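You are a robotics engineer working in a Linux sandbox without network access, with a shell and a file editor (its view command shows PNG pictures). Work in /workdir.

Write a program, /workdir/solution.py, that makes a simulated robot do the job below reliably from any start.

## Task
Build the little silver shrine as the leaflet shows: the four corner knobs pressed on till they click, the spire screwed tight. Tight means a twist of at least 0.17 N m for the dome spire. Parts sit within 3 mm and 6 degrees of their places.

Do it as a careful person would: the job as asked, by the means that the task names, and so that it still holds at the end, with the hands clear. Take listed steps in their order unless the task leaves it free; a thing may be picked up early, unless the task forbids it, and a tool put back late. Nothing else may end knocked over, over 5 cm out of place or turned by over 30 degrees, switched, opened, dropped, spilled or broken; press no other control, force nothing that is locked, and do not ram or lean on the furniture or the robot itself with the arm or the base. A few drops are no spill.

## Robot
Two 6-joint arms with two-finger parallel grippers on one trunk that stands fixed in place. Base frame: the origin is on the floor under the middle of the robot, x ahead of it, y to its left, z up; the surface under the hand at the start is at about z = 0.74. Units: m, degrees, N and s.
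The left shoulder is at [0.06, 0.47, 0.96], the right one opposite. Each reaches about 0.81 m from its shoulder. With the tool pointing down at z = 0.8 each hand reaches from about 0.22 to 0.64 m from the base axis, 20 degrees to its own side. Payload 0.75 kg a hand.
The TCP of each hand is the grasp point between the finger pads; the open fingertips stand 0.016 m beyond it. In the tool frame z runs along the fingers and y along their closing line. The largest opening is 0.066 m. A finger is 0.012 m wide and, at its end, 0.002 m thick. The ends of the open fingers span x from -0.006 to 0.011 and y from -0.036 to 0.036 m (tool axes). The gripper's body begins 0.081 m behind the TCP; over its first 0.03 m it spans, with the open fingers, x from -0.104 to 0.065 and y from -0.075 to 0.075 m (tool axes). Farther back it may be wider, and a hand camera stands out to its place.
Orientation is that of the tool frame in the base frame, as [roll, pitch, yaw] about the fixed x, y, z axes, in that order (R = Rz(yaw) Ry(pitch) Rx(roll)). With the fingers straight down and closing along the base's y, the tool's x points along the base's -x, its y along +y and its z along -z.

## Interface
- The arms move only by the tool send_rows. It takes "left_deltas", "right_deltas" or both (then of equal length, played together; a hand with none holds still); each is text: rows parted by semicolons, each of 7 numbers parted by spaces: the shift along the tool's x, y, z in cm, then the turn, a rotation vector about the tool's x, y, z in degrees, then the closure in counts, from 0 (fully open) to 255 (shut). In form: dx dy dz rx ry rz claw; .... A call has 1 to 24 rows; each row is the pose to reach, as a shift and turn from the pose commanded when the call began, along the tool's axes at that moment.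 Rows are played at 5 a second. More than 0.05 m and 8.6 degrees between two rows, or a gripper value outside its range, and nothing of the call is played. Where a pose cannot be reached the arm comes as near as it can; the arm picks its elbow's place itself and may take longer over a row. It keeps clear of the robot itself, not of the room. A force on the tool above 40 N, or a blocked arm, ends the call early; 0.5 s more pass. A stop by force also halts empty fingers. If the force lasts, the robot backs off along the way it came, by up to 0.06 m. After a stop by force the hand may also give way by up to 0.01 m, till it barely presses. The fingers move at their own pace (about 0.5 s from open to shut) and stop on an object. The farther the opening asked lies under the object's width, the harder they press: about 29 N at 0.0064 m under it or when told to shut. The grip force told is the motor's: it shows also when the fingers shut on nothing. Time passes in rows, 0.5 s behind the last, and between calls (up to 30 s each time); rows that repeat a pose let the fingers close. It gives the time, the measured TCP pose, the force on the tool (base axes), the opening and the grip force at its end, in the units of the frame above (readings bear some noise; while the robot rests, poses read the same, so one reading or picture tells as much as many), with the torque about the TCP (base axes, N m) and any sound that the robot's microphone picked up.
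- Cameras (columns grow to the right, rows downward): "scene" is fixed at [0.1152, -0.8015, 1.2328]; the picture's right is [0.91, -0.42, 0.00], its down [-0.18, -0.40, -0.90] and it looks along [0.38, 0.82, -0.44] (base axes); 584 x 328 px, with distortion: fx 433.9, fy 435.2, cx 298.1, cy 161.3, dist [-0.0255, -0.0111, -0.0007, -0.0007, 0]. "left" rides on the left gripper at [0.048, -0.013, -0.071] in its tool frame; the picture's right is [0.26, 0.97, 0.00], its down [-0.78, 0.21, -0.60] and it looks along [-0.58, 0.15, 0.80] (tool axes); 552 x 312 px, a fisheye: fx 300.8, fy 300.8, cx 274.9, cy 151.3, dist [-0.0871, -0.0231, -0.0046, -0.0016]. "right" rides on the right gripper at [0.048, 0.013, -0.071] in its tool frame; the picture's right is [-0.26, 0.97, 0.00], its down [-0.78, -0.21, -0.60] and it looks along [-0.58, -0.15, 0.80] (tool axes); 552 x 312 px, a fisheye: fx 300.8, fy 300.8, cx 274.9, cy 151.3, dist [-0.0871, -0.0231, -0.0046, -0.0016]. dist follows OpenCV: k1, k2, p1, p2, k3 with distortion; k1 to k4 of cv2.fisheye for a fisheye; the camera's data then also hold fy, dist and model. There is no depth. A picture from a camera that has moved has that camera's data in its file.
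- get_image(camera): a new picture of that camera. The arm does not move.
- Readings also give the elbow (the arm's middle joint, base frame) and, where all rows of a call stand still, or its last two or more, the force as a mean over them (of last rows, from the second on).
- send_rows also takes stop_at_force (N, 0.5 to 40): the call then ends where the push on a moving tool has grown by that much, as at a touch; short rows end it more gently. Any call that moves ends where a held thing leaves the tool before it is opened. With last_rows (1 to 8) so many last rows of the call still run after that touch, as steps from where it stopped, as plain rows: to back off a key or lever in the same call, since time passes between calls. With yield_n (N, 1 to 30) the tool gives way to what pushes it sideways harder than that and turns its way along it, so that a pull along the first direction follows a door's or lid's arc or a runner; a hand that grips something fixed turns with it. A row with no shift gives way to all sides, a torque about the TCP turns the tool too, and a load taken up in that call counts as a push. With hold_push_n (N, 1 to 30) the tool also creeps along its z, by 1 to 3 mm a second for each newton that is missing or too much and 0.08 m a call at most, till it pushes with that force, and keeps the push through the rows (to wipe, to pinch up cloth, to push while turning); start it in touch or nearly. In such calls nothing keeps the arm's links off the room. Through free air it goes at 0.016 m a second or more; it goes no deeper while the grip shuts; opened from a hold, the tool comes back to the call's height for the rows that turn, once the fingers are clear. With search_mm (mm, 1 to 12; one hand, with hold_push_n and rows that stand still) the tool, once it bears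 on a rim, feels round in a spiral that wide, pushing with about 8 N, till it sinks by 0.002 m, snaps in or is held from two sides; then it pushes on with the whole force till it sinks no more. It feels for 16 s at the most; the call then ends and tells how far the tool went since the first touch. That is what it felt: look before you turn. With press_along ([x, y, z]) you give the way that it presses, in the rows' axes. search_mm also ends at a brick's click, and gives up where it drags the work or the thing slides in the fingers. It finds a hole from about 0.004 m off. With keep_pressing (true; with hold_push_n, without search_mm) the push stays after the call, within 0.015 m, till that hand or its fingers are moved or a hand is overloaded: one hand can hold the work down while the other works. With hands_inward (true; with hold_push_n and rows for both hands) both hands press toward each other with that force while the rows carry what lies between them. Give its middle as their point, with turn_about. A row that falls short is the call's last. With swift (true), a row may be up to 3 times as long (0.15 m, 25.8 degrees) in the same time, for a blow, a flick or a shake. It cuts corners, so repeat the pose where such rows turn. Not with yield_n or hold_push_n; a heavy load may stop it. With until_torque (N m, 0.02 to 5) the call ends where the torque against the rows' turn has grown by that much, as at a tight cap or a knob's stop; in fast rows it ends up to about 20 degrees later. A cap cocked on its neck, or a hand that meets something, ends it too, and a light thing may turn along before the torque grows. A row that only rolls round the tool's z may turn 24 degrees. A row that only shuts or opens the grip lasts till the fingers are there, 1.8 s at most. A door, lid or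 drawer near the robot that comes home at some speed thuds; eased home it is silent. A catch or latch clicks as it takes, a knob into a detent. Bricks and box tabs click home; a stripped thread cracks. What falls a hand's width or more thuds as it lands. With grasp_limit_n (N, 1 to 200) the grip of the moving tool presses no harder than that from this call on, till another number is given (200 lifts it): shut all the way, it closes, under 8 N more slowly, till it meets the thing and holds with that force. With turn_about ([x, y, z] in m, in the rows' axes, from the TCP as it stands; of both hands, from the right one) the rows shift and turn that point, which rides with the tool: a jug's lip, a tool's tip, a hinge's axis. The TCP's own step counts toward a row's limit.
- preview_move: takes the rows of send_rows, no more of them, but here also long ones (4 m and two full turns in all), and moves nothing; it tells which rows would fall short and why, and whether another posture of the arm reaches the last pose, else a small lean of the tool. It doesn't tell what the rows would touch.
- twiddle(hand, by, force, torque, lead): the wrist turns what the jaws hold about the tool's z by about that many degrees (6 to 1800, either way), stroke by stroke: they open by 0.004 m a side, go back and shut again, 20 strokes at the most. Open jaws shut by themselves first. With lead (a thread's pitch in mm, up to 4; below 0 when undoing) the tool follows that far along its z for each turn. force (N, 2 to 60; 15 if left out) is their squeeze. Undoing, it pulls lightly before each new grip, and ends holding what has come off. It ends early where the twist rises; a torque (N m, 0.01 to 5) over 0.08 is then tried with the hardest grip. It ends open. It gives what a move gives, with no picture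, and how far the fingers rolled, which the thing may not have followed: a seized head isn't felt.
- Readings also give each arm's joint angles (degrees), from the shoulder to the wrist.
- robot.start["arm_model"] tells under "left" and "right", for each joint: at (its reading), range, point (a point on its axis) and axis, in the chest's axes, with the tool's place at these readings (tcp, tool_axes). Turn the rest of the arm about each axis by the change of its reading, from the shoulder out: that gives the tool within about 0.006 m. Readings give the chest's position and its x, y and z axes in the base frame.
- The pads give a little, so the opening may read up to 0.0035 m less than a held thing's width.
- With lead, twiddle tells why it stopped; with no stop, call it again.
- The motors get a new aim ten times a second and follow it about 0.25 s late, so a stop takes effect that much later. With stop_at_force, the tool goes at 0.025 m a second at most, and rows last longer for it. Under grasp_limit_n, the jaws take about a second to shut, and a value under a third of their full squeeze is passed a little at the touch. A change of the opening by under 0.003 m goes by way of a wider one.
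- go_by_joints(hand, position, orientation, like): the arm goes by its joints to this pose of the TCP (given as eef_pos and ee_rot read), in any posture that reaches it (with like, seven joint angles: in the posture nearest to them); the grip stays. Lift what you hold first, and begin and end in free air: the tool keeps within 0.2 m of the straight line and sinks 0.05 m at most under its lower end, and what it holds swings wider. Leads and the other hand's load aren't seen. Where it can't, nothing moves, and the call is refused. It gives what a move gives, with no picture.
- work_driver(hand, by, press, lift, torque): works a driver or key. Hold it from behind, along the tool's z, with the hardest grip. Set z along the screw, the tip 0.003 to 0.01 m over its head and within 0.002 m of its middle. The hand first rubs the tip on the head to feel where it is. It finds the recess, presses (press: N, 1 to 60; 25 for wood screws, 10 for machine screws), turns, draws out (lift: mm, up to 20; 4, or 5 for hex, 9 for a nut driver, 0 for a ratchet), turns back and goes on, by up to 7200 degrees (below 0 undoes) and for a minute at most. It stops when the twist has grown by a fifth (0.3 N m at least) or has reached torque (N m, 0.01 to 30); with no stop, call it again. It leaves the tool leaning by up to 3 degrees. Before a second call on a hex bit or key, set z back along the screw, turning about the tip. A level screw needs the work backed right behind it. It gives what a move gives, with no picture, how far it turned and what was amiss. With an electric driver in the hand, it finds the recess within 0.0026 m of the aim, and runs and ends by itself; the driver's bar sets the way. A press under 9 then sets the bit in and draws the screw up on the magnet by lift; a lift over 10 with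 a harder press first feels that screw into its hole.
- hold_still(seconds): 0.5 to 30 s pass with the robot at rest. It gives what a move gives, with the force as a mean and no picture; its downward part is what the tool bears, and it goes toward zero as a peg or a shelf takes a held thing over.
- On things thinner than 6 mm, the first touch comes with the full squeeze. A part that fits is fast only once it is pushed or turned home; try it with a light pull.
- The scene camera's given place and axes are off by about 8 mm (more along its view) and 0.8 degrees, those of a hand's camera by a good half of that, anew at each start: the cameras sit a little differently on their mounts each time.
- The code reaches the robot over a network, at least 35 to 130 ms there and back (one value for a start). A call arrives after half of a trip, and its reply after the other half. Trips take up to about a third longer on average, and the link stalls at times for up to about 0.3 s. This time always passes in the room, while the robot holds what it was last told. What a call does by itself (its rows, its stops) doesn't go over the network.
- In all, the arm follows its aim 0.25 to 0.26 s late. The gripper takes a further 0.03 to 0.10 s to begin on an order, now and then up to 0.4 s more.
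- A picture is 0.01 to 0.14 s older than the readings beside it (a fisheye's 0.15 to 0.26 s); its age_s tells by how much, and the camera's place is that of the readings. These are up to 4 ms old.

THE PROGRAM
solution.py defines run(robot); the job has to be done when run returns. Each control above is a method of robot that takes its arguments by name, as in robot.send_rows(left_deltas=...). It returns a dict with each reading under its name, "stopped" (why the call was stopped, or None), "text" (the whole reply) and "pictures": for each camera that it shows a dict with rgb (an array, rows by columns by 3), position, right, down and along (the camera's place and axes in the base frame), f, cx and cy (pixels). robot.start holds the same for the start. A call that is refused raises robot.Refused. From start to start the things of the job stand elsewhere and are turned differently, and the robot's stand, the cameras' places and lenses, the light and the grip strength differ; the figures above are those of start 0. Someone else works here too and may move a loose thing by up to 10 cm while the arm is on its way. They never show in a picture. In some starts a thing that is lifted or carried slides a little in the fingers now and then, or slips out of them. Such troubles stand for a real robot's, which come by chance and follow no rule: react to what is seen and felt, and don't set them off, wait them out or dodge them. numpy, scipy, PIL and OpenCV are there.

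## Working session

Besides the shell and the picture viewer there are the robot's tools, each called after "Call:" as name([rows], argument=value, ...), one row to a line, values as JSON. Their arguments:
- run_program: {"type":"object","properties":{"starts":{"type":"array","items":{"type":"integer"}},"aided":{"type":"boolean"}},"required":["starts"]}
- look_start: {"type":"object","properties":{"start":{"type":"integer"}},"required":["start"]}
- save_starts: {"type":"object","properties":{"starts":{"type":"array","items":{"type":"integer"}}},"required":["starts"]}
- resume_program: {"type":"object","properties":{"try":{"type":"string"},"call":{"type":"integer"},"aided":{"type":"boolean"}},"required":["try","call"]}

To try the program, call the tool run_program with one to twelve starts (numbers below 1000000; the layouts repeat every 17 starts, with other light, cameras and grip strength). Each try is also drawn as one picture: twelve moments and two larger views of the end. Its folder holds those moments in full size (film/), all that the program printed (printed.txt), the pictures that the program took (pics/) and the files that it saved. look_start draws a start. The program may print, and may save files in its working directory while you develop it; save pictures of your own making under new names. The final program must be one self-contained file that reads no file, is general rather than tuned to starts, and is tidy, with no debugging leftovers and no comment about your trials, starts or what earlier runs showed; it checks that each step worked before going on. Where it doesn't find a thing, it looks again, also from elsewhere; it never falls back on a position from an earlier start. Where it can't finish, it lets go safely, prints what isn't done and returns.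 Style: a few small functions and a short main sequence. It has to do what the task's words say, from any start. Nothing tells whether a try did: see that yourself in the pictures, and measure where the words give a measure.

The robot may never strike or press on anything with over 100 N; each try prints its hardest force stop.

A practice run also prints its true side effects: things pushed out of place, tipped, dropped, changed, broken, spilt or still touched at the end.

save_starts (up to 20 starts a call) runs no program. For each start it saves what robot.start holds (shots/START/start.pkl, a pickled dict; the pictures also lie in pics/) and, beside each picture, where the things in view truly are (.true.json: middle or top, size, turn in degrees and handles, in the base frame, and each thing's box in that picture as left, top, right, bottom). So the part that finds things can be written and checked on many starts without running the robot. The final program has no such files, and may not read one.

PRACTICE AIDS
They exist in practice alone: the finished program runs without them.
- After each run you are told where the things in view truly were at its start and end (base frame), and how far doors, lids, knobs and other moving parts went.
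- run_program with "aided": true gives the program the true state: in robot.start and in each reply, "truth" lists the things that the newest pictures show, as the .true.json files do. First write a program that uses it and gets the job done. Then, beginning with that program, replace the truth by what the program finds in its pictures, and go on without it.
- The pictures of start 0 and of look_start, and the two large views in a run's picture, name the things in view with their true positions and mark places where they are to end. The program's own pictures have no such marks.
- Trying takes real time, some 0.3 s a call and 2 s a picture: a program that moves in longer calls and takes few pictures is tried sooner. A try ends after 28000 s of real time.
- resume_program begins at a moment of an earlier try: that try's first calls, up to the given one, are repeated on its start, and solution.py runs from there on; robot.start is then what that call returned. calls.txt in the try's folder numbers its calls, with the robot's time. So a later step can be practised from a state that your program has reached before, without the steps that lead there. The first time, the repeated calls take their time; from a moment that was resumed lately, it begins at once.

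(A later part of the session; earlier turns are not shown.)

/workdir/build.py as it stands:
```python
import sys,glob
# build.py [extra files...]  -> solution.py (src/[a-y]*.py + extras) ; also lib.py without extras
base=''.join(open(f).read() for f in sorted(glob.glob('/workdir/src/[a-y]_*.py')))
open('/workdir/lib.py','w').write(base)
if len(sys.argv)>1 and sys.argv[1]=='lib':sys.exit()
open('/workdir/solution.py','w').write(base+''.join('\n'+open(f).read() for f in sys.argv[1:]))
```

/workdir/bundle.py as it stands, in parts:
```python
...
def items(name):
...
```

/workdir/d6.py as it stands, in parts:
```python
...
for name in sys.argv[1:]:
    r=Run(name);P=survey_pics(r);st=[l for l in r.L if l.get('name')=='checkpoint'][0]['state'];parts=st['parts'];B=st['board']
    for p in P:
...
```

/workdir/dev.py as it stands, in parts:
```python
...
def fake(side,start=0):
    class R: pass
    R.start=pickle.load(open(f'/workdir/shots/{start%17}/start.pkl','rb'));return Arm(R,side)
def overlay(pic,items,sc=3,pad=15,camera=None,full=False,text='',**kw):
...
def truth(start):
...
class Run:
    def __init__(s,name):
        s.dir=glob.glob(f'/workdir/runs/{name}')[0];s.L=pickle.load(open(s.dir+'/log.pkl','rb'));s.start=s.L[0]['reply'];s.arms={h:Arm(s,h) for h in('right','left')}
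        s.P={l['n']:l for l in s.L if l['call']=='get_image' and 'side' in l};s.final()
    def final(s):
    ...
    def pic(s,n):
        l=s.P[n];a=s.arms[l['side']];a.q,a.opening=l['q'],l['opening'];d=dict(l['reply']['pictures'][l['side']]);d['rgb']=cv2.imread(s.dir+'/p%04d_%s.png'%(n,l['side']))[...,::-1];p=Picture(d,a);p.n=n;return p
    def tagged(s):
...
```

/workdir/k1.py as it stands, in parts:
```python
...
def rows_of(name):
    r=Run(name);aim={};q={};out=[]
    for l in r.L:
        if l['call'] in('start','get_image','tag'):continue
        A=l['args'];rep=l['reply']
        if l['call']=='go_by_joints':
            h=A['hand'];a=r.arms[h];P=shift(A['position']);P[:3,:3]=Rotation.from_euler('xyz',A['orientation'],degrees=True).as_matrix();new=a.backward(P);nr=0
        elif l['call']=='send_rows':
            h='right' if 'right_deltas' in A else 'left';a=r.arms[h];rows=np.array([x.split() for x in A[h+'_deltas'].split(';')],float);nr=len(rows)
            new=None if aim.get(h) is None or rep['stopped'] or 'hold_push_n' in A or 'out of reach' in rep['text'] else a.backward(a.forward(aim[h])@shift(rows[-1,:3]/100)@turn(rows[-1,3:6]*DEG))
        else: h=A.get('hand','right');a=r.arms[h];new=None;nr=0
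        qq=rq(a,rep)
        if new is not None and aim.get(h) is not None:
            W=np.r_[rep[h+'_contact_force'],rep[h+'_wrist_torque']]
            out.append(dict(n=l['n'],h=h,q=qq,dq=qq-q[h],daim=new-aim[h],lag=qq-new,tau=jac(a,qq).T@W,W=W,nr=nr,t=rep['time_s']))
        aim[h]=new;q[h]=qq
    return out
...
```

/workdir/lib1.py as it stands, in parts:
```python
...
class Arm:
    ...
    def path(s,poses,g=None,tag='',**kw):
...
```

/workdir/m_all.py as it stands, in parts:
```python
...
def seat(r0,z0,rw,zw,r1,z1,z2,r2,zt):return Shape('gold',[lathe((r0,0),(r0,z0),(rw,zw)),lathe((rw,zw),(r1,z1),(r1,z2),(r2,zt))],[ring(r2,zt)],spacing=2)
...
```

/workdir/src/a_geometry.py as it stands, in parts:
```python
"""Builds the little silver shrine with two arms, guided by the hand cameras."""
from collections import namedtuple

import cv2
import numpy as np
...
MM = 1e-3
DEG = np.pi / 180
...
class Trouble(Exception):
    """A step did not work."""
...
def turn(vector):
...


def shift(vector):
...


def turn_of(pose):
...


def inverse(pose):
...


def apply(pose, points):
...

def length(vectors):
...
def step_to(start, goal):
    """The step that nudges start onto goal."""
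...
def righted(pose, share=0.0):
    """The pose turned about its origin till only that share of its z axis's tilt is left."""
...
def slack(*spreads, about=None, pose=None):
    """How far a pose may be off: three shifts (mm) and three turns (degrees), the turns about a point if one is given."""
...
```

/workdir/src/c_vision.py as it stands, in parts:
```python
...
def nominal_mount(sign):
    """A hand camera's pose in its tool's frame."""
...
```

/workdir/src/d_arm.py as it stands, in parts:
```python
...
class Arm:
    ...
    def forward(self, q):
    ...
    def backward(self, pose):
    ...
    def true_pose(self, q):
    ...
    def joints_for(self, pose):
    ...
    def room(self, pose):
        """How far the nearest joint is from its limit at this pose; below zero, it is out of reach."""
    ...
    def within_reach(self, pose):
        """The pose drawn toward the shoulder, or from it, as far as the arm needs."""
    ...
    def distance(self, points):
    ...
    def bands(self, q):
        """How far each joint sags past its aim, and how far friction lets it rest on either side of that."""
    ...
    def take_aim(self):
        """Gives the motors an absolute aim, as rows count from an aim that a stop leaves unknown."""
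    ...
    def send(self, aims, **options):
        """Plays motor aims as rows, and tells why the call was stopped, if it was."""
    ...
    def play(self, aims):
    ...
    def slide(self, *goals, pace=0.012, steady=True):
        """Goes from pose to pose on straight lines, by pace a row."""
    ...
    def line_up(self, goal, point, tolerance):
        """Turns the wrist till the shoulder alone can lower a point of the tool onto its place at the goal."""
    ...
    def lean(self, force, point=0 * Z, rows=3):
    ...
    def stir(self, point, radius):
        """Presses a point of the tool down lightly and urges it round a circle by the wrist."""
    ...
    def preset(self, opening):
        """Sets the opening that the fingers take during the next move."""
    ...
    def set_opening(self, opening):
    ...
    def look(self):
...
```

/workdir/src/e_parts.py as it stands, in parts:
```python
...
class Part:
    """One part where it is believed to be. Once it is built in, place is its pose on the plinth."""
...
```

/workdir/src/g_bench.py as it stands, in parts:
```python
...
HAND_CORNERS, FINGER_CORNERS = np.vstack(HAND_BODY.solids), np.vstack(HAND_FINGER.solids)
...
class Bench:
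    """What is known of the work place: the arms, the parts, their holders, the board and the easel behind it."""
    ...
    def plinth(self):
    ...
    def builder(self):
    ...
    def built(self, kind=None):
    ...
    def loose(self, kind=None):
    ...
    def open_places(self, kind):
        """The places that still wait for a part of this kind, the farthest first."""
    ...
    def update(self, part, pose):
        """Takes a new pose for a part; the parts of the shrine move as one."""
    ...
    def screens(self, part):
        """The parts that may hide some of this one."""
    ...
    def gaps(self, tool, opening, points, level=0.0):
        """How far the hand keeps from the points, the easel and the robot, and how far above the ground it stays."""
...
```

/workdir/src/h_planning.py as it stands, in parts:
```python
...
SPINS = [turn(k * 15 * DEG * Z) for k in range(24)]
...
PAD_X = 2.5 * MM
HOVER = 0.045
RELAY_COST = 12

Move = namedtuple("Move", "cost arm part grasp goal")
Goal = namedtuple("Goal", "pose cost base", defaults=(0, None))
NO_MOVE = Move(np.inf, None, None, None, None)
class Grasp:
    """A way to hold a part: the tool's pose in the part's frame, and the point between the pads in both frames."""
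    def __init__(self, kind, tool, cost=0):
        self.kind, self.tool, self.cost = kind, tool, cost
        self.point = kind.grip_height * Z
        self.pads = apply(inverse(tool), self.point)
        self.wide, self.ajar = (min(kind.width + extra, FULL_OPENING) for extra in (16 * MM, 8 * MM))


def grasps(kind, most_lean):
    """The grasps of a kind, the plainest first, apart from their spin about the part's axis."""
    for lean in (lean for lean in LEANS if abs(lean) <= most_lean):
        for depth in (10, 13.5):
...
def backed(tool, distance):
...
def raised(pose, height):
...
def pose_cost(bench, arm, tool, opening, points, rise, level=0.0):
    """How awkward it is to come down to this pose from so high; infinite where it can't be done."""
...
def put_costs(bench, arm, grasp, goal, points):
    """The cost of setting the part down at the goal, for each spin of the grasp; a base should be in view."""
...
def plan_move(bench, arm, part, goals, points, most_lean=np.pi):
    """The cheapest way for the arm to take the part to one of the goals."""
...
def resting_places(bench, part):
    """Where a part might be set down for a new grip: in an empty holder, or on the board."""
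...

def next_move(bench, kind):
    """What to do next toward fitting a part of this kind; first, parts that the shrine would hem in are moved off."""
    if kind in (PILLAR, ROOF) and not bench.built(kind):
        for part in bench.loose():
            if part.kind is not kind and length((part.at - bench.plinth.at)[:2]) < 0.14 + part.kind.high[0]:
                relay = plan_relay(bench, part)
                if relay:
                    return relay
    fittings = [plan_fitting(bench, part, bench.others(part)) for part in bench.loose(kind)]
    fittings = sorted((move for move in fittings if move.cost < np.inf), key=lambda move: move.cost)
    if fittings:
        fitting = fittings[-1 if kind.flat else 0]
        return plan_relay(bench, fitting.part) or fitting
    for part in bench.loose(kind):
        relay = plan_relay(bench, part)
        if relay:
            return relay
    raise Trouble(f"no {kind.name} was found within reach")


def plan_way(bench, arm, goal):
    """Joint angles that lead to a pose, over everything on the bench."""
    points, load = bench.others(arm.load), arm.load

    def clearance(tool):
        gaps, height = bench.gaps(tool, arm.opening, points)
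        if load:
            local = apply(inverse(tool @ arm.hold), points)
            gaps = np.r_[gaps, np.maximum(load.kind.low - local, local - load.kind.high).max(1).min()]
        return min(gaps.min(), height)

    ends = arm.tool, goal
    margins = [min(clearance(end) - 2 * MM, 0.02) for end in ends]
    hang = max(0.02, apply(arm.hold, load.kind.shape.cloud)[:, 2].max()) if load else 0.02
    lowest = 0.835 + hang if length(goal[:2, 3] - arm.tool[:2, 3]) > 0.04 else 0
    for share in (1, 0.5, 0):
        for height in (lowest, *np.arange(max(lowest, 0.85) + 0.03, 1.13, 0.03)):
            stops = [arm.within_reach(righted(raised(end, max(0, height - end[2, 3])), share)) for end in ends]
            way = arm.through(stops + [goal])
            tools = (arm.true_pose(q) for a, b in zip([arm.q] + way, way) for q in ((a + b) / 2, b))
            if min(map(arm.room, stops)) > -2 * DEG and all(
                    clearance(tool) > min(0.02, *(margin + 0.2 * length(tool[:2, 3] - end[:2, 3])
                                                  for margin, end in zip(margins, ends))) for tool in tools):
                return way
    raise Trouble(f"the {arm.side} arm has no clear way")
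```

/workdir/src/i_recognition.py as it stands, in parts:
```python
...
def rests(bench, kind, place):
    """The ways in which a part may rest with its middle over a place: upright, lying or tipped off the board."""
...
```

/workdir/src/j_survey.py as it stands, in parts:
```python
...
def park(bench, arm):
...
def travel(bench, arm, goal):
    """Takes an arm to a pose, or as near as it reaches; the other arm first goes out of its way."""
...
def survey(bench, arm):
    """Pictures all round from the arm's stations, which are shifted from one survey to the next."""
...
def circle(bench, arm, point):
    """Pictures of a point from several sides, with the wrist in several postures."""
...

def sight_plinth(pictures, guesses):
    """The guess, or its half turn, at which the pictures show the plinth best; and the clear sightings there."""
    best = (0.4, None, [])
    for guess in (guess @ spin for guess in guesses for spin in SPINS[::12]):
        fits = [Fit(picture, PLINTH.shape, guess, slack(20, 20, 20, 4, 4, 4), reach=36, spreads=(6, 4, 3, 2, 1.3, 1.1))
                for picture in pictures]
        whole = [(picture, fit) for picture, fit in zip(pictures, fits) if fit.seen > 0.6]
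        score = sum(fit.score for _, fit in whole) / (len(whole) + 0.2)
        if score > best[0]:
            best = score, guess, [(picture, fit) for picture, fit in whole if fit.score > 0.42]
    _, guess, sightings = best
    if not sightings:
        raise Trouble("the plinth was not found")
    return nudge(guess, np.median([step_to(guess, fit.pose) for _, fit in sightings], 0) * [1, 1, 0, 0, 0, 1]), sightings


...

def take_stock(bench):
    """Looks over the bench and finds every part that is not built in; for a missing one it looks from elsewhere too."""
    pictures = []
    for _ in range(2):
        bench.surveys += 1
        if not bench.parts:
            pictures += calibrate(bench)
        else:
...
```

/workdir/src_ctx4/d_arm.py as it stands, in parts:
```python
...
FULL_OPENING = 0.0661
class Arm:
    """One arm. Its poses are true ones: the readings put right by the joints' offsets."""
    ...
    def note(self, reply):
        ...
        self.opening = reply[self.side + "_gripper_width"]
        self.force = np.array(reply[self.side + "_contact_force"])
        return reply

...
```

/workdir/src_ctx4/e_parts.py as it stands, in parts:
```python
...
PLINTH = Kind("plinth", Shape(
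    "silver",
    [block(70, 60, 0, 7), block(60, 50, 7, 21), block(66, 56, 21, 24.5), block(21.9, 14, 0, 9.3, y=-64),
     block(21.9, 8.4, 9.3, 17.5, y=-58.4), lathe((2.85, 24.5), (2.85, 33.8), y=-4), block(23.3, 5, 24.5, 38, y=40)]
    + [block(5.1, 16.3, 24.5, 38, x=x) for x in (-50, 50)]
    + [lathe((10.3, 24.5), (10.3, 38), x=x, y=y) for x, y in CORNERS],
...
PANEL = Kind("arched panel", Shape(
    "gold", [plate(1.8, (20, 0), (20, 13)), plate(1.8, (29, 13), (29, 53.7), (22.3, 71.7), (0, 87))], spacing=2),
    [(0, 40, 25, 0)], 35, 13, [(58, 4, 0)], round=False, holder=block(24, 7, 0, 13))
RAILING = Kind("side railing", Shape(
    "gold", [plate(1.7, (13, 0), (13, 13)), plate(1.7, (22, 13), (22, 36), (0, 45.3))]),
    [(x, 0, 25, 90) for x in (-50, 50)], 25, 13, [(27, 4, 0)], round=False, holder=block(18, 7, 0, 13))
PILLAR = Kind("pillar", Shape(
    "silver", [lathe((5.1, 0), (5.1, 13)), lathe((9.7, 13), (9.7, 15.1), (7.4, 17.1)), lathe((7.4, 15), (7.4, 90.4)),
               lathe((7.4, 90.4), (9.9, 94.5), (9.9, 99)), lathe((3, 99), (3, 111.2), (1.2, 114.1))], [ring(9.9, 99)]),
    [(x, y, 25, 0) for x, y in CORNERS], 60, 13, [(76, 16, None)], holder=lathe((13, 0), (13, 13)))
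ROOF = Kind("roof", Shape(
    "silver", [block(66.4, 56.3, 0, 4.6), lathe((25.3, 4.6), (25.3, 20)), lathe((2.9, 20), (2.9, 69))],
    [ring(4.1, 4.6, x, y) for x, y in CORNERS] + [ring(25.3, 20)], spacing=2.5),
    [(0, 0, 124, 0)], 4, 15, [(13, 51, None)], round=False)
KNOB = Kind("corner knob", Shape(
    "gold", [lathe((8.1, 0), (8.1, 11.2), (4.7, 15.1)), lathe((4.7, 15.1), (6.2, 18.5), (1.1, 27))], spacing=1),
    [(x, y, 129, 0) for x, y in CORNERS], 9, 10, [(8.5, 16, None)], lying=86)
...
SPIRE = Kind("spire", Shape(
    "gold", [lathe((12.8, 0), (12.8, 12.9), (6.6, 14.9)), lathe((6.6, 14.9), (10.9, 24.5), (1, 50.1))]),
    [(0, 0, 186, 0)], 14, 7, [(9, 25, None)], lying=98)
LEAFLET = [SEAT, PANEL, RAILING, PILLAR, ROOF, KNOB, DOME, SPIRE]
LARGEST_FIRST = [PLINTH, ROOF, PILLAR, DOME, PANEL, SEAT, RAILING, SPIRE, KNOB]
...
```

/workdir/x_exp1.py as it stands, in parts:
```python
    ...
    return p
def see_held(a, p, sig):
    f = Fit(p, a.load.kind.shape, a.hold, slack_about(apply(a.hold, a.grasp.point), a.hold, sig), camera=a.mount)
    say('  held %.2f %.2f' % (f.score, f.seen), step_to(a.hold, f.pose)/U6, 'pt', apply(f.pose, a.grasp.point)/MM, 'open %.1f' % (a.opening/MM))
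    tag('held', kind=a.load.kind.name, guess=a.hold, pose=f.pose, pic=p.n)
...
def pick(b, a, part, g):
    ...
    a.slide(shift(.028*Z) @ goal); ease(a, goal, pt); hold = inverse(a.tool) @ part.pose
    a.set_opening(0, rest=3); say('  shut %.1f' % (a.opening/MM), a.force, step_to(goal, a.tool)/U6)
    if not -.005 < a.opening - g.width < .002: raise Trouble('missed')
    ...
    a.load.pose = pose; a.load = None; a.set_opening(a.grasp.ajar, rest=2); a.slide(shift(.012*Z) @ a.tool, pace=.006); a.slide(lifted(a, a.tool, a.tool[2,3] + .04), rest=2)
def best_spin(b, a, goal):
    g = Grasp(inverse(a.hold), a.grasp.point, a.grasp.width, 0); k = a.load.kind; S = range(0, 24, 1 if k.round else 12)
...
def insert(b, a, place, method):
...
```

```bash
cd /workdir && cat > src/k_handling.py <<'EOF'


# ---------------------------------------------------------------- handling

def see_loose(bench, part, picture):
    """Puts a loose part's pose right by a close picture, trying the like ways in which it may rest."""
    def fit_from(guess):
        upright, lying = guess[2, 2] > 0.998, guess[2, 2] < 0.5
        turns = (1, 1, 3) if upright else (3, 3, 12) if lying else (8, 8, 3)
        fit = Fit(picture, kind.shape, guess, slack(6, 6, 2, *turns), 20, screens=bench.screens(part))
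        return (fit.score + 0.05 * upright) * min(1, fit.seen / 0.4), fit.pose

    kind = part.kind
    others = [pose for pose in rests(bench, kind, apply(part.pose, kind.waist * Z)) if not kind.holder
              and pose[:3, 2] @ part.pose[:3, 2] > 0.7 and (kind.round or abs(pose[:3, 0] @ part.pose[:3, 0]) > 0.995)]
    score, pose = max(map(fit_from, [part.pose] + others), key=lambda entry: entry[0])
    if score < 0.4:
        raise Trouble(f"the {kind.name} is not where it was")
    part.pose = pose


def see_base(bench, base, picture, again=False):
    """Puts the pose of the shrine or of a holder right by a picture, if it is in view."""
    guess, spreads, reach = ((base.pose, slack(1, 1, 1, 0.4, 0.4, 0.6), 0) if again else
                             (righted(base.pose), slack(4, 4, 2, 0.7, 0.7, 2), 12))
    fit = Fit(picture, base.kind.shape, guess, spreads, reach, screens=bench.screens(base))
    if fit.seen > 0.08 and fit.score > 0.3:
        bench.update(base, fit.pose)
    elif fit.seen > 0.2:
        raise Trouble(f"the {base.kind.name} is not where it was")


def see_held(arm, picture):
    """Finds how the part sits in the fingers, where it may have slid."""
    about = {"about": apply(arm.hold, arm.grasp.point), "pose": arm.hold}
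    same = Fit(picture, arm.load.kind.shape, arm.hold, slack(1.5, 0.7, 1.5, 0.7, 2, 1, **about), camera=arm.mount)
    slid = Fit(picture, arm.load.kind.shape, arm.hold, slack(4, 1, 4, 1.5, 8, 2, **about), 20, camera=arm.mount,
               spreads=(8, 6, 4, 3, 2, 1.3, 1.1))
    best = slid if slid.score > same.score + 0.1 else same
    if best.score > 0.3:
        arm.hold = best.pose
    arm.load.pose = arm.tool @ arm.hold


def take_hold(arm, part, grasp):
    """Brings the open fingers down on both sides of a part, and shuts them."""
    goal = part.pose @ grasp.tool
    arm.slide(backed(goal, 0.02))
    arm.line_up(backed(goal, 0.02), grasp.pads, 1.5 * MM)
    arm.slide(raised(goal, 0.006), pace=0.007)
    arm.line_up(goal, grasp.pads, 0.7 * MM)
    for height in (2.5 * MM, 0):
        arm.dip(apply(goal, grasp.pads)[2] + height, grasp.pads)
    miss = apply(inverse(arm.tool) @ part.pose, grasp.point) - grasp.pads
    arm.set_opening(0)
    if not grasp.fits(arm.opening):
        raise Trouble(f"the fingers missed the {part.kind.name}")
    arm.load, arm.grasp, arm.hold = part, grasp, shift(miss * [1, 0, 1]) @ inverse(grasp.tool)


def pick(bench, move):
    """Lifts a part, unless it turns out to lie otherwise than the move was planned for."""
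    arm, part, believed = move.arm, move.part, move.part.pose
    arm.preset(move.grasp.wide)
    travel(bench, arm, backed(part.pose @ move.grasp.tool, HOVER))
    see_loose(bench, part, arm.look())
    change = step_to(believed, part.pose)
    if length(change[:3]) > 8 * MM or length(change[3:]) > 8 * DEG:
        return False
    take_hold(arm, part, move.grasp)
    arm.slide(raised(arm.tool, 0.024), pace=0.008)
    if not move.grasp.fits(arm.opening):
        raise Trouble(f"the {part.kind.name} slipped out")
    see_held(arm, arm.look())
    return True


def best_spin(bench, arm, part, grasps, goal):
    """The part's spin at the goal that suits the first of the grasps for which there is one."""
    for grasp in grasps:
        costs = put_costs(bench, arm, grasp, goal, bench.others(part))[::1 if part.kind.round else 12]
        if costs.min() < np.inf:
            return SPINS[costs.argmin() * 24 // len(costs)]
    raise Trouble(f"there is no room to set the {part.kind.name} down")


def release(bench, arm):
    """Opens the fingers as far as there is room, and draws them back."""
    part, grasp = arm.load, arm.grasp
    arm.load = None
    arm.lean(1.5, grasp.pads)
    roomy = bench.gaps(arm.tool, grasp.wide, bench.others(part))[0].min() > 2 * MM
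    arm.set_opening(grasp.wide if roomy else grasp.ajar)
    arm.slide(backed(arm.tool, 0.025), arm.within_reach(backed(arm.tool, HOVER)), pace=0.008)


def put_down(bench, arm, pose):
    """Stands the held part on the board."""
    part = arm.load
    travel(bench, arm, raised(pose @ inverse(arm.hold), 0.03))
    see_held(arm, arm.look())
    goal = pose @ inverse(arm.hold)
    arm.slide(raised(goal, 0.005), pace=0.008)
    arm.dip(apply(goal, arm.grasp.pads)[2] - MM, arm.grasp.pads)
    arm.lean(3, arm.grasp.pads)
    pose = shift((part.at - pose[:3, 3]) * [1, 1, 0]) @ pose
    release(bench, arm)
    part.pose = pose


def sink(arm, seat):
    """Works the held part down to its seat, feeling round where it sticks; tells whether it got there."""
    def gap():
        return arm.load.at[2] - seat[2, 3]

    depth, foot, radii = arm.load.kind.depth, arm.hold[:3, 3], [7, 5.5, 4.5, 3.5]
    arm.line_up(raised(seat, depth) @ inverse(arm.hold), foot, 0.4 * MM)
    arm.dip(seat[2, 3] + depth - 5 * MM, foot)
    moving = gap() < depth - 2 * MM
    while gap() > min(depth / 2, 5 * MM):
        before = gap()
        if moving:
            arm.slide(raised(arm.tool, -min(before + 2 * MM, 10 * MM)), pace=0.004, steady=False)
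        elif radii:
            arm.stir(foot, radii.pop() * MM)
        else:
            return False
        moving = before - gap() > 2 * MM
    arm.lean(5, foot)
    return True


def set_in(bench, arm, base, place):
    """Fits the held part to its place on the shrine or on a holder."""
    def above(height):
        return raised(base.pose @ place, kind.depth + height) @ inverse(arm.hold)

    kind = arm.load.kind
    travel(bench, arm, above(0.025))
    for _ in range(3):
        for height in (0.009, None):
            picture = arm.look()
            see_held(arm, picture)
            see_base(bench, base, picture, again=not height)
            if height:
                arm.slide(above(height), pace=0.008)
        if sink(arm, base.pose @ place):
            return
        arm.slide(above(0.012), arm.within_reach(above(0.025)), pace=0.008)
    raise Trouble(f"the {kind.name} would not go in")


def click(bench, arm, clicked):
    """Presses the held knob, harder and harder, till more clicks than so many have been heard."""
    for force in (12, 16, 20):
        if bench.clicked() <= clicked:
            arm.lean(force, arm.hold[:3, 3], rows=5)


def check_seated(bench, part, picture):
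    """Makes sure that a part stands in its place on the shrine."""
    see_base(bench, bench.top, picture)
    fit = Fit(picture, part.kind.shape, part.pose, slack(2, 2, 3, 2, 2, 2), 10, screens=bench.screens(part))


def carry_out(bench, move):
    """Takes a part to its goal: a place on the shrine, a holder or a spot on the board."""
    arm, part, goal, clicked = move.arm, move.part, move.goal, bench.clicked()
    base = goal.base
    place = goal.pose if base is None else inverse(base.pose) @ goal.pose
    if part.kind is ROOF and base:
        spin = best_spin(bench, arm, part, [move.grasp], goal)
        travel(bench, arm, raised(goal.pose @ spin @ move.grasp.tool, ROOF.depth + 0.01))
        see_base(bench, base, arm.look())
    if not pick(bench, move):
        return
    place = place @ best_spin(bench, arm, part, [Grasp(part.kind, inverse(arm.hold)), move.grasp], goal)
    if base is None:
        return put_down(bench, arm, place)
    set_in(bench, arm, base, place)
    if part.kind is KNOB:
        click(bench, arm, clicked)
    release(bench, arm)
    part.pose = base.pose @ place
    if base.place is not None:
        part.place = base.place @ place
        check_seated(bench, part, arm.look())


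def grip_in_place(bench, part):
    """Takes hold of a part that stands on the shrine."""
    move = plan_move(bench, bench.builder, part, [Goal(part.pose)], bench.others(part), part.kind.lean)
    if move is NO_MOVE:
        raise Trouble(f"the {part.kind.name} cannot be reached")
    move.arm.preset(move.grasp.wide)
    travel(bench, move.arm, backed(part.pose @ move.grasp.tool, 0.03))
    see_base(bench, bench.top, move.arm.look())
    take_hold(move.arm, part, move.grasp)


def click_knobs(bench):
    """Presses the knobs once more, in turn, while any has not clicked or has popped off again."""
    knobs = bench.built(KNOB)
    for knob in knobs:
        if bench.clicked() < len(knobs):
            grip_in_place(bench, knob)
            click(bench, bench.builder, bench.clicked())
            release(bench, bench.builder)
            knob.pose = bench.plinth.pose @ knob.place
    if bench.clicked() < len(knobs):
        raise Trouble("a knob would not click")


def roll(arm, angle, pace, **options):
    """Turns the last joint alone to an angle, by pace a row; tells why it was stopped, if it was."""
    if arm.aim is None:
        arm.take_aim()
    turns = np.linspace(0, angle - arm.aim[5], int(abs(angle - arm.aim[5]) / pace) + 2)[1:]
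    return arm.send([arm.aim + by * ROLL for by in turns], **options)


def centre_on_spire(bench, arm, spire):
    """A grasp whose turning axis is the spire's, found from two opposite views; the hand ends above it."""
    tool = shift(SPIRE.grip_height * Z) @ turn(np.pi * Y) @ shift(-10 * MM * Z)
    q = arm.joints_for(righted(spire.pose) @ tool)
    arm.preset(Grasp(SPIRE, tool).wide)
    travel(bench, arm, backed(arm.true_pose(q + (STROKE - q[5]) * ROLL), 0.02))
    places = []
    for angle in (STROKE, -STROKE):
        roll(arm, angle, 20 * DEG)
        arm.play([arm.aim])
        fit = Fit(arm.look(), SPIRE.shape, righted(spire.pose), slack(3, 3, 2, 0.5, 0.5, 1), 15)
        if fit.score < 0.4:
            raise Trouble("the spire is not on its stud")
        places.append(fit.pose[:3, 3])
    spire.pose = shift(np.mean(places, 0) - spire.at) @ righted(spire.pose)
    q = arm.joints_for(spire.pose @ tool)
    return Grasp(SPIRE, inverse(spire.pose) @ arm.true_pose(q + (-STROKE - q[5]) * ROLL))


def screw_tight(bench):
    """Runs the spire down in strokes of the last joint till it stops, then tightens it slowly."""
    arm, spire = bench.builder, bench.built(SPIRE)[0]
    grasp = centre_on_spire(bench, arm, spire)
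    take_hold(arm, spire, grasp)
    arm.load, seated = None, False
    for _ in range(20):
        arm.lean(3)
        if seated:
            bench.tight = bool(roll(arm, arm.q[5] + 40 * DEG, 2 * DEG, until_torque=0.2))
        else:
            seated = bool(roll(arm, STROKE, 8 * DEG, until_torque=0.08))
        arm.lean(0)
        arm.set_opening(grasp.wide)
        if bench.tight:
            break
        roll(arm, -STROKE, 20 * DEG)
        arm.play([arm.aim])
        arm.set_opening(0)
    arm.set_opening(FULL_OPENING)
    arm.slide(backed(arm.tool, 0.02), arm.within_reach(backed(arm.tool, 0.06)))
    if not bench.tight:
        raise Trouble("the spire would not get tight")
EOF
cat > src/l_main.py <<'EOF'


# --------------------------------------------------------------------- job

def build(bench):
    """Goes through the leaflet's steps that are still open."""
    for kind in LEAFLET:
        for _ in range(6 * len(kind.places)):
            if bench.open_places(kind):
                carry_out(bench, next_move(bench, kind))
        if bench.open_places(kind):
            raise Trouble(f"the {kind.name} was not fitted")
        click_knobs(bench)
    if not bench.tight:
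        screw_tight(bench)
    click_knobs(bench)


def let_go(bench, arm):
    """Frees a hand after a trouble: what it still holds is set down, and it backs away."""
    part = arm.load
    if part and part.place is None and arm.grasp.fits(arm.opening):
        arm.slide(arm.within_reach(raised(arm.tool, 0.025)), pace=0.008)
        for goal in resting_places(bench, part):
            with suppress(Trouble):
                spin = best_spin(bench, arm, part, [Grasp(part.kind, inverse(arm.hold))], goal)
                if goal.base is None:
                    return put_down(bench, arm, goal.pose @ spin)
                set_in(bench, arm, goal.base, spin)
                return release(bench, arm)
    arm.load = None
    arm.set_opening(arm.opening + 0.012)
    arm.slide(arm.within_reach(backed(arm.tool, HOVER)), pace=0.008)


def run(robot):
    bench = Bench(robot)
    for _ in range(8):
        try:
            take_stock(bench)
            build(bench)
            break
        except (Trouble, robot.Refused) as trouble:
            print("Trouble:", trouble)
            for arm in list(bench.unparked):
                with suppress(Trouble, robot.Refused):
                    let_go(bench, arm)
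    for arm in bench.arms:
        with suppress(Trouble, robot.Refused):
            park(bench, arm)
    missing = [kind.name for kind in LEAFLET if len(bench.built(kind)) < len(kind.places)]
    missing += ["clicking the knobs"] * (bench.clicked() < 4) + ["tightening the spire"] * (not bench.tight)
    print("Not done: " + ", ".join(missing) if missing else "The shrine is built.")
EOF
python3 - <<'EOF'
def sub(f,a,b,n=1):
    s=open(f).read();assert a in s,(f,a);open(f,'w').write(s.replace(a,b) if n==0 else s.replace(a,b,n))
import os;os.chdir('/workdir')
sub('src/a_geometry.py','from collections import namedtuple\n','from collections import namedtuple\nfrom contextlib import suppress\n')
sub('src/h_planning.py','''for extra in (16 * MM, 8 * MM))
''','''for extra in (16 * MM, 8 * MM))

    def fits(self, opening):
        """Whether shut fingers at this opening have the part between them."""
        return max(1.2 * MM, self.kind.width - 5 * MM) < opening < self.kind.width + 2 * MM
''')
sub('src/h_planning.py','HOVER = 0.045\n','HOVER = 0.045\nSTROKE = 88 * DEG\n')
EOF
cat > hook.py <<'EOF'

# ---- development only
import pickle, time, sys, traceback, functools
np.set_printoptions(precision=2, suppress=True, linewidth=220)
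LOG = []; DEV = open('dev.txt', 'w'); U6 = np.repeat([MM, DEG], 3); STATE = dict(truth=[], t=0, n=0, quiet=0)
KINDS = {k.name.split()[-1]: k for k in LARGEST_FIRST}
SHAPES = {id(k.shape): k.name for k in LARGEST_FIRST + [RING_HOLDER, PANEL.holder, RAILING.holder]}
def say(*a): print('[%d]' % STATE['n'], *a, file=DEV, flush=True)
def vec(T): return np.r_[T[:3,3]/MM, turn_of(T)/DEG]
def extra(r): return [l for l in r['text'].split('\n') if l and not l.startswith(('left_','right_','chest','time_s','left j','right j','truth','stops so far','stopped in'))]
def tag(name, **kw): LOG.append(dict(call='tag', name=name, n=STATE['n'], **kw))
def slim(r, n):
    r = dict(r); r['pictures'] = {k: dict(v) for k, v in r.get('pictures', {}).items()}
    for k, v in r['pictures'].items(): cv2.imwrite('p%04d_%s.png' % (n, k), np.asarray(v.pop('rgb'), np.uint8)[..., ::-1])
    return r
class Tap:
    def __init__(s, robot): s.robot = robot; s.start = robot.start; s.Refused = robot.Refused; LOG.append(dict(call='start', n=0, reply=slim(robot.start, 0)))
    def __getattr__(s, name):
        def call(**kw):
            STATE['n'] += 1; n = STATE['n']
            r = getattr(s.robot, name)(**kw); LOG.append(dict(call=name, n=n, args=kw, reply=slim(r, n)))
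            if 'truth' in r and name == 'get_image': STATE['truth'] = r['truth']
            if 'time_s' in r: STATE['t'] = r['time_s']; STATE['reply'] = r
            e = extra(r)
            if name != 'get_image' and (e or r.get('stopped')): say('      #', name, r.get('stopped'), e)
            return r
        return call
def force(arm): return np.array(STATE['reply'][arm.side + '_contact_force'])
def twist(arm): return np.array(STATE['reply'][arm.side + '_wrist_torque'])
def true_of(kind, near):
    T = [t for t in STATE['truth'] if KINDS.get(t['name'].split()[-1]) is kind]
    if T: t = min(T, key=lambda t: length(np.array(t['centre']) - near)); return 'TRUE %s y%s t%s' % (t['centre'], t['yaw'], t['tilt'])
    return ''
def wrap(name, before=None, after=None, owner=None):
    f = getattr(owner, name) if owner else globals()[name]
    @functools.wraps(f)
    def g(*a, **k):
        c = before(*a, **k) if before else None; t = time.process_time()
        try: r = f(*a, **k)
        except Exception as e:
            if not getattr(e, 'said', 0): say('!! in', name, repr(e)); e.said = 1; isinstance(e, Trouble) or say(traceback.format_exc())
            raise
        STATE['dt'] = time.process_time() - t
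        if after: after(r, c, *a, **k)
        return r
    setattr(owner, name, g) if owner else globals().__setitem__(name, g)
def _looked(p, c, self):
    LOG[-1].update(side=self.side, q=self.q, opening=self.opening, offsets=self.offsets, base=self.base_error, mount=self.mount); p.n = STATE['n']
wrap('look', after=_looked, owner=Arm)
_Fit = Fit
class Fit(_Fit):
    def __init__(s, picture, shape, guess, *a, **k):
        _Fit.__init__(s, picture, shape, guess, *a, **k); who = sys._getframe(1).f_code.co_name
        if who != '<listcomp>':
            tag('fit', who=who, kind=SHAPES.get(id(shape)), guess=guess, pose=s.pose, pic=getattr(picture, 'n', 0), score=s.score, seen=s.seen)
            say('    %s %s %.2f %.2f' % (who, SHAPES.get(id(shape)), s.score, s.seen), step_to(guess, s.pose)/U6)
def snapshot(bench):
    key = lambda k: [PANEL.holder, RAILING.holder, RING_HOLDER].index(k)
    return dict(n=STATE['n'], parts=[(p.kind.name, p.pose, p.place) for p in bench.parts], holders=[(key(h.kind), h.pose) for h in bench.holders], board=bench.board, easel=bench.easel, surveys=bench.surveys,
                unparked=[a.side for a in bench.unparked], arms=[(a.shoulder, a.offsets, a.base_error, a.mount, a.claw, a.aim, a.sounds) for a in bench.arms])
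def checkpoint(bench, label): tag('checkpoint', label=label, state=snapshot(bench))
def _stock(r, c, bench):
    say('STOCK t=%.0f cpu %.0f' % (STATE['t'], STATE['dt']), len(bench.parts), 'board', bench.board.ravel()/MM, 'easel', bench.easel*[1, 1000])
    for a in bench.arms: say('  ', a.side, a.offsets/DEG, a.base_error/MM, step_to(nominal_mount(a.sign), a.mount)/U6)
    for p in bench.parts: say('  ', p.kind.name, apply(p.pose, (p.kind.low + p.kind.high)/2).round(3).tolist(), 'tilt %.0f yaw %.0f' % (np.arccos(p.pose[2,2].clip(-1, 1))/DEG, np.arctan2(p.pose[1,0], p.pose[0,0])/DEG), 'built' if p.place is not None else '')
wrap('take_stock', before=lambda b: tag('survey'), after=_stock)
wrap('sight_plinth', after=lambda r, c, *a: say('  plinth', vec(r[0]), np.array([f.score for p, f in r[1]])))
def _move(bench, m):
    checkpoint(bench, m.part.kind.name); T = m.part.pose @ m.grasp.tool
    say('== %s %s %s from' % (m.part.kind.name, m.arm.side, 'down' if m.goal.base is None else 'onto ' + m.goal.base.kind.name), (m.part.at/MM).round(), 'to', (m.goal.pose[:3,3]/MM).round(), 'cost %.1f lean %.0f/%.0f t=%.0f cpu %.0f' % (m.cost, np.arccos(-m.grasp.tool[2,2])/DEG, np.arccos(min(1, -T[2,2]))/DEG, STATE['t'], STATE['dt']))
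wrap('next_move'); wrap('carry_out', before=_move); wrap('plan_way'); wrap('set_in'); wrap('pick'); wrap('see_base'); wrap('best_spin'); wrap('click_knobs')
wrap('see_loose', after=lambda r, c, b, part, p: say('  loose', apply(part.pose, (part.kind.low + part.kind.high)/2).round(3).tolist(), true_of(part.kind, part.at)))
wrap('see_held', after=lambda r, c, arm, p: say('  held at', apply(arm.hold, arm.grasp.point)/MM, 'open %.1f' % (arm.opening/MM)))
wrap('take_hold', before=lambda arm, part, g: part.pose @ g.tool, after=lambda r, c, arm, part, g: say('  shut %.1f' % (arm.opening/MM), step_to(c, arm.tool)/U6, force(arm)))
def _gap(name):
    def f(r, c, arm, *a, **k):
        if 'seat' in STATE and arm.load: say('    ' + name, (arm.load.at - STATE['seat'][:3,3])/MM, turn_of(arm.load.pose @ inverse(STATE['seat']))/DEG, force(arm))
    return f
for _n in ('line_up', 'dip', 'slide', 'stir', 'lean'): wrap(_n, after=_gap(_n), owner=Arm)
def _sink(arm, seat): STATE['seat'] = seat; _gap('start')(0, 0, arm)
wrap('sink', before=_sink, after=lambda r, c, arm, seat: say('  sink', r))
wrap('release', before=lambda b, a: STATE.pop('seat', 0)); wrap('let_go', before=lambda b, a: (STATE.pop('seat', 0), say('LET GO')))
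wrap('check_seated', after=lambda r, c, b, part, p: say('  seated', apply(part.pose, (part.kind.low + part.kind.high)/2).round(3).tolist(), true_of(part.kind, part.at), true_of(PLINTH, part.at)))
wrap('screw_tight', before=lambda b: (checkpoint(b, 'screw'), say('== screw t=%.0f' % STATE['t'])))
wrap('roll', after=lambda r, c, arm, *a, **k: say('  roll', '%.1f' % (arm.q[5]/DEG), arm.tool[:3,3]/MM, force(arm), twist(arm), 'open %.1f' % (arm.opening/MM), k))
wrap('grip_in_place', before=lambda b, p: say('== regrip', p.kind.name))
_run = run
def run(robot):
    t = time.process_time()
    try: _run(Tap(robot))
    finally:
        print('cpu', round(time.process_time() - t), 'calls', STATE['n'], 't', STATE['t']); say('END t=%.0f' % STATE['t']); pickle.dump(LOG, open('log.pkl', 'wb'))
EOF
cat > dry.py <<'EOF'
# kinematic dry run of the planner with true places: no physics, no vision
import sys,pickle,numpy as np,os,time
N=int(sys.argv[1]);os.makedirs('/tmp/d%d'%N,exist_ok=True);os.chdir('/tmp/d%d'%N)
sys.path.insert(0,'/workdir');import solution as S
from dev import truth
class R:
    class Refused(Exception):pass
    def __init__(s,n):
        s.start=pickle.load(open(f'/workdir/shots/{n}/start.pkl','rb'));s.r={k:v for k,v in s.start.items() if k not in('pictures',)};s.P={};s.t=0
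        s.A={h:S.Arm(s,h) for h in('left','right')};s.P={h:a.forward(a.q) for h,a in s.A.items()};s.Q={h:a.q for h,a in s.A.items()};s.heard=None
    def settle(s,h):
        a=s.A[h];aim=a.backward(s.P[h]);sag,fr=a.bands(s.Q[h]);s.Q[h]=np.clip(s.Q[h],aim+sag-fr,aim+sag+fr)
    def out(s):
        for h in s.P:
            P=s.A[h].forward(s.Q[h]);s.r[h+'_eef_pos']=P[:3,3].tolist();s.r[h+'_ee_rot']=S.Rotation.from_matrix(P[:3,:3]).as_euler('xyz',degrees=True).tolist()
        s.t+=.7;h,s.heard=s.heard,None;return dict(s.r,text='',stopped=None,time_s=s.t,heard=h)
    def go_by_joints(s,hand,position,orientation):
        P=S.shift(position);P[:3,:3]=S.Rotation.from_euler('xyz',orientation,degrees=True).as_matrix();s.P[hand]=P;s.settle(hand);return s.out()
    def send_rows(s,**kw):
        for h in s.P:
            if h+'_deltas' in kw:
                rows=np.array([r.split() for r in kw[h+'_deltas'].split(';')],float);assert len(rows)<=24;P0=prev=s.P[h];s.t+=.2*len(rows)
                for r in rows:
                    P=P0@S.shift(r[:3]/100)@S.turn(r[3:6]*S.DEG);e=S.step_to(prev,P);assert S.length(e[:3])<.05 and S.length(e[3:])<(24 if S.length(e[:3])<1e-5 else 8.6)*S.DEG,e;prev=P
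                    if s.A[h].room(P)<-.08:print('LIMIT',S.STATE['n'],h,s.A[h].backward(P)/S.DEG)
                    s.P[h]=P;s.settle(h)
                s.r[h+'_gripper_width']=.0661*(1-r[6]/255) if r[6]<255 else W[0]-.001
        o=s.out()
        if 'until_torque' in kw:o['stopped']='twist'
        return o
    def get_image(s,camera):return dict(pictures={},text='')
W=[0]
class F:
    def __init__(s,p,shape,guess,*a,**k):s.pose,s.score,s.seen=guess,.9,1
S.Fit=F;S.Arm.look=lambda a:None;S.see_loose=lambda *a:None;_p=S.take_hold
def pk(a,part,g):W[0]=part.kind.width;return _p(a,part,g)
S.take_hold=pk
def clk(b,a,c):a.sounds+=' snap'
S.click=clk
def stock(b):
    if b.parts:raise SystemExit('second stock')
    for t in truth(N):
        k=S.KINDS[t['name'].split()[-1]]
        P=S.shift(t['centre'])@S.turn(t['yaw']*S.DEG*S.Z)@S.turn(t['tilt']*S.DEG*S.Y)@S.shift(-t['size'][2]/2*S.Z)
        if k is S.PLINTH:P=P@S.shift([0,.009,0])
        b.parts.append(S.Part(k,P,np.eye(4) if k is S.PLINTH else None))
    c=np.mean([p.at[:2] for p in b.loose(S.PILLAR)],0)+[.055,.17];b.board=np.array([c-[.16,.32],c+[.16,.32]]);b.easel=np.array([0,max(c[0]+.185,max(p.at[0] for p in b.parts)+.03)])
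    b.holders=[S.Part(p.kind.holder,p.pose) for p in b.parts if p.kind.holder]
    b.surveys=0
    for a in b.arms:S.survey(b,a);S.circle(b,a,b.plinth.at+.02*S.Z)
S.take_stock=stock
r=R(N);S.run(r)
EOF
export OMP_NUM_THREADS=1; python3 build.py hook.py && time python3 dry.py 0; grep -E "==|!!|LET" /tmp/d0/dev.txt
```

```text
Trouble: no side railing was found within reach
cpu 10 calls 83 t 197.29999999999964
[29] == lotus seat right onto plinth from [438.  74. 752.] to [ 384. -176.  776.] cost 5.8 lean 24/24 t=92 cpu 2
[47] == arched panel right onto plinth from [ 565. -290.  752.] to [ 344. -195.  777.] cost 1.7 lean 0/0 t=132 cpu 0
[64] == side railing right onto plinth from [ 580. -385.  752.] to [ 402. -223.  777.] cost 4.3 lean 0/0 t=162 cpu 0
[81] !! in next_move Trouble('no side railing was found within reach')
[81] LET GOsecond stock

real	0m13.118s
user	0m12.532s
sys	0m0.233s
```

```bash
cd /workdir && cat > dry_all.sh <<'EOF'
export OMP_NUM_THREADS=1
seq 0 16 | xargs -P2 -I{} sh -c 'python3 dry.py {} > /tmp/dry{}.out 2>&1'
for n in $(seq 0 16); do echo "--- $n $(tr '\n' ' ' < /tmp/dry$n.out | cut -c1-400)"; grep -E "down|holder|!!" /tmp/d$n/dev.txt | grep -E "==|!!" | cut -c1-150; done
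EOF
time bash dry_all.sh
```

```text
Still running in the background as job /tmp/bash_jobs.1000/a028d8824a4a (pid 3110).
```

```bash
cd /workdir && ps aux | grep dry.py | head; for n in $(seq 0 16); do echo "--- $n $(tr '\n' ' ' < /tmp/dry$n.out | cut -c1-400)"; grep -E "down|holder|!!" /tmp/d$n/dev.txt | grep -E "==|!!" | cut -c1-150; done 2>&1
```

```text
agent     3115  0.0  0.0   3660  2404 ?        S    19:23   0:00 xargs -P2 -I{} sh -c python3 dry.py {} > /tmp/dry{}.out 2>&1
agent     3149  0.0  0.1   5260  4192 ?        S    19:32   0:00 sh -c python3 dry.py 16 > /tmp/dry16.out 2>&1
agent     3166  0.0  0.0   4320  2668 ?        S    19:33   0:00 grep dry.py
--- 0 Trouble: no side railing was found within reach cpu 11 calls 83 t 197.29999999999964 second stock 
[81] !! in next_move Trouble('no side railing was found within reach')
--- 1 The shrine is built. cpu 130 calls 350 t 709.2000000000031 
[275] == spire left down from [352. 171. 753.] to [313.   8. 766.] cost 1119.8 lean 90/8 t=559 cpu 22
[292] == spire right down from [311.  11. 766.] to [313. -92. 752.] cost 19.6 lean 43/55 t=595 cpu 27
--- 2 Trouble: no side railing was found within reach cpu 10 calls 80 t 185.79999999999967 second stock 
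[78] !! in next_move Trouble('no side railing was found within reach')
--- 3 Trouble: no side railing was found within reach cpu 10 calls 80 t 181.99999999999974 second stock 
[78] !! in next_move Trouble('no side railing was found within reach')
--- 4 Trouble: no side railing was found within reach cpu 9 calls 80 t 180.19999999999976 second stock 
[78] !! in next_move Trouble('no side railing was found within reach')
--- 5 Trouble: the right arm has no clear way cpu 77 calls 238 t 499.5999999999978 second stock 
[170] == roof left down from [341. 195. 750.] to [400. -25. 752.] cost 0.9 lean 8/6 t=363 cpu 16
[230] !! in plan_way Trouble('the right arm has no clear way')
--- 6 Trouble: no side railing was found within reach cpu 13 calls 81 t 188.8999999999997 second stock 
[79] !! in next_move Trouble('no side railing was found within reach')
--- 7 Trouble: no corner knob was found within reach cpu 94 calls 261 t 537.4999999999986 second stock 
[78] == side railing right onto slot holder from [590. -85. 752.] to [ 580. -435.  752.] cost 22.6 lean 37/37 t=180 cpu 1
[259] !! in next_move Trouble('no corner knob was found within reach')
--- 8 The shrine is built. cpu 94 calls 339 t 699.500000000003 
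[281] == spire left down from [572.  63. 752.] to [313.  -2. 752.] cost 8.8 lean 24/24 t=586 cpu 15
--- 9 Trouble: the right arm has no clear way cpu 75 calls 299 t 622.1000000000006 second stock 
[290] !! in plan_way Trouble('the right arm has no clear way')
--- 10 The shrine is built. cpu 100 calls 316 t 641.2000000000016 
--- 11 Trouble: the right arm has no clear way cpu 77 calls 258 t 535.3999999999986 second stock 
[170] == roof left down from [532.  79. 752.] to [310.  35. 752.] cost 1.5 lean 8/8 t=360 cpu 13
[250] !! in plan_way Trouble('the right arm has no clear way')
--- 12 Trouble: no side railing was found within reach cpu 10 calls 83 t 195.89999999999966 second stock 
[81] !! in next_move Trouble('no side railing was found within reach')
--- 13 The shrine is built. cpu 95 calls 332 t 667.200000000002 
[255] == dome left down from [352. 194. 747.] to [299.  34. 752.] cost 5.8 lean 0/16 t=519 cpu 25
--- 14 Trouble: no side railing was found within reach cpu 8 calls 80 t 179.79999999999978 second stock 
[78] !! in next_move Trouble('no side railing was found within reach')
--- 15 Trouble: no side railing was found within reach cpu 10 calls 82 t 193.39999999999966 second stock 
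[80] !! in next_move Trouble('no side railing was found within reach')
--- 16 
[82] == side railing right onto slot holder from [590. -85. 752.] to [ 580. -435.  752.] cost 22.5 lean 37/37 t=200 cpu 0
```

```bash
cd /workdir && cat >> dev.py <<'EOF'
def true_bench(N,upto=None):
    class R: pass
    R.start=pickle.load(open(f'/workdir/shots/{N%17}/start.pkl','rb'));b=Bench(R)
    for t in truth(N):
        k=KINDS[t['name'].split()[-1]];P=shift(t['centre'])@turn(t['yaw']*DEG*Z)@turn(t['tilt']*DEG*Y)@shift(-t['size'][2]/2*Z)
        if k is PLINTH:P=P@shift([0,.009,0])
        b.parts.append(Part(k,P,np.eye(4) if k is PLINTH else None))
    c=np.mean([p.at[:2] for p in b.loose(PILLAR)],0)+[.055,.17];b.board=np.array([c-[.16,.32],c+[.16,.32]]);b.easel=np.array([0,max(c[0]+.185,max(p.at[0] for p in b.parts)+.03)])
    b.holders=[Part(p.kind.holder,p.pose) for p in b.parts if p.kind.holder]
    for k in LEAFLET[:LEAFLET.index(upto)] if upto else ():
        for p,pl in zip(b.loose(k),k.places):p.place=pl;p.pose=b.plinth.pose@pl
    return b
def why(b,arm,tool,opening,points,rise,level=0):
    g,h=b.gaps(tool,opening,points,level)
    return 'tilt %.0f room %.0f %.0f %.0f gap %.1f(easel %.0f robot %.0f) h %.1f cost %.1f'%(np.arccos(-tool[2,2].clip(-1,1))/DEG,arm.room(tool)/DEG,arm.room(raised(tool,rise))/DEG,arm.room(backed(tool,.025))/DEG,g.min()/MM,g[-2*(len(FINGER_CORNERS)*2+len(HAND_CORNERS)):-(len(FINGER_CORNERS)*2+len(HAND_CORNERS))].min()/MM,g[-(len(FINGER_CORNERS)*2+len(HAND_CORNERS)):].min()/MM,h/MM,pose_cost(b,arm,tool,opening,points,rise,level))
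EOF
cat > p1.py <<'EOF'
from dev import *
import sys
for N in map(int,sys.argv[1:]):
    b=true_bench(N,RAILING);p=max(b.loose(RAILING),key=lambda p:b.builder.distance(p.at));print(N,p.at,[a.distance(p.at).round(3) for a in b.arms],b.easel)
    pts=b.others(p)
    for a in b.arms:
      for g in grasps(RAILING,1.1):
        if abs(g.pads[2]-.01)>.001:continue
        for s in (0,):
            T=p.pose@SPINS[s]@g.tool
            if a.room(T)>-.2:print('  ',a.side,round(np.arctan2(g.tool[0,2],-g.tool[2,2])/DEG),(a.joints_for(T)/DEG).round(),why(b,a,T,g.wide,pts,.025))
EOF
export OMP_NUM_THREADS=1; python3 p1.py 0 2
```

```text
0 [ 0.59 -0.04  0.75] [np.float64(0.686), np.float64(0.732)] [0.   0.65]
   right -48 [ 28.  74.  27.  49.  61. 100.] tilt 48 room -7 -5 -0 gap 5.8(easel 12 robot 335) h -13.8 cost inf
   right -54 [26. 73. 33. 58. 59. 91.] tilt 54 room -6 -2 -0 gap 6.5(easel 7 robot 335) h -23.3 cost inf
   right -62 [25. 74. 36. 69. 59. 82.] tilt 62 room -7 -3 -2 gap 0.8(easel 1 robot 335) h -36.5 cost inf
2 [ 0.59 -0.04  0.75] [np.float64(0.686), np.float64(0.732)] [0.   0.67]
   right -48 [28. 74. 28. 49. 61. 99.] tilt 48 room -7 -5 -0 gap 5.8(easel 30 robot 335) h -13.8 cost inf
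   right -54 [26. 73. 33. 58. 59. 91.] tilt 54 room -6 -2 -0 gap 6.5(easel 25 robot 335) h -23.3 cost inf
   right -62 [25. 73. 36. 69. 59. 81.] tilt 62 room -6 -3 -2 gap 6.8(easel 19 robot 335) h -36.5 cost inf
```

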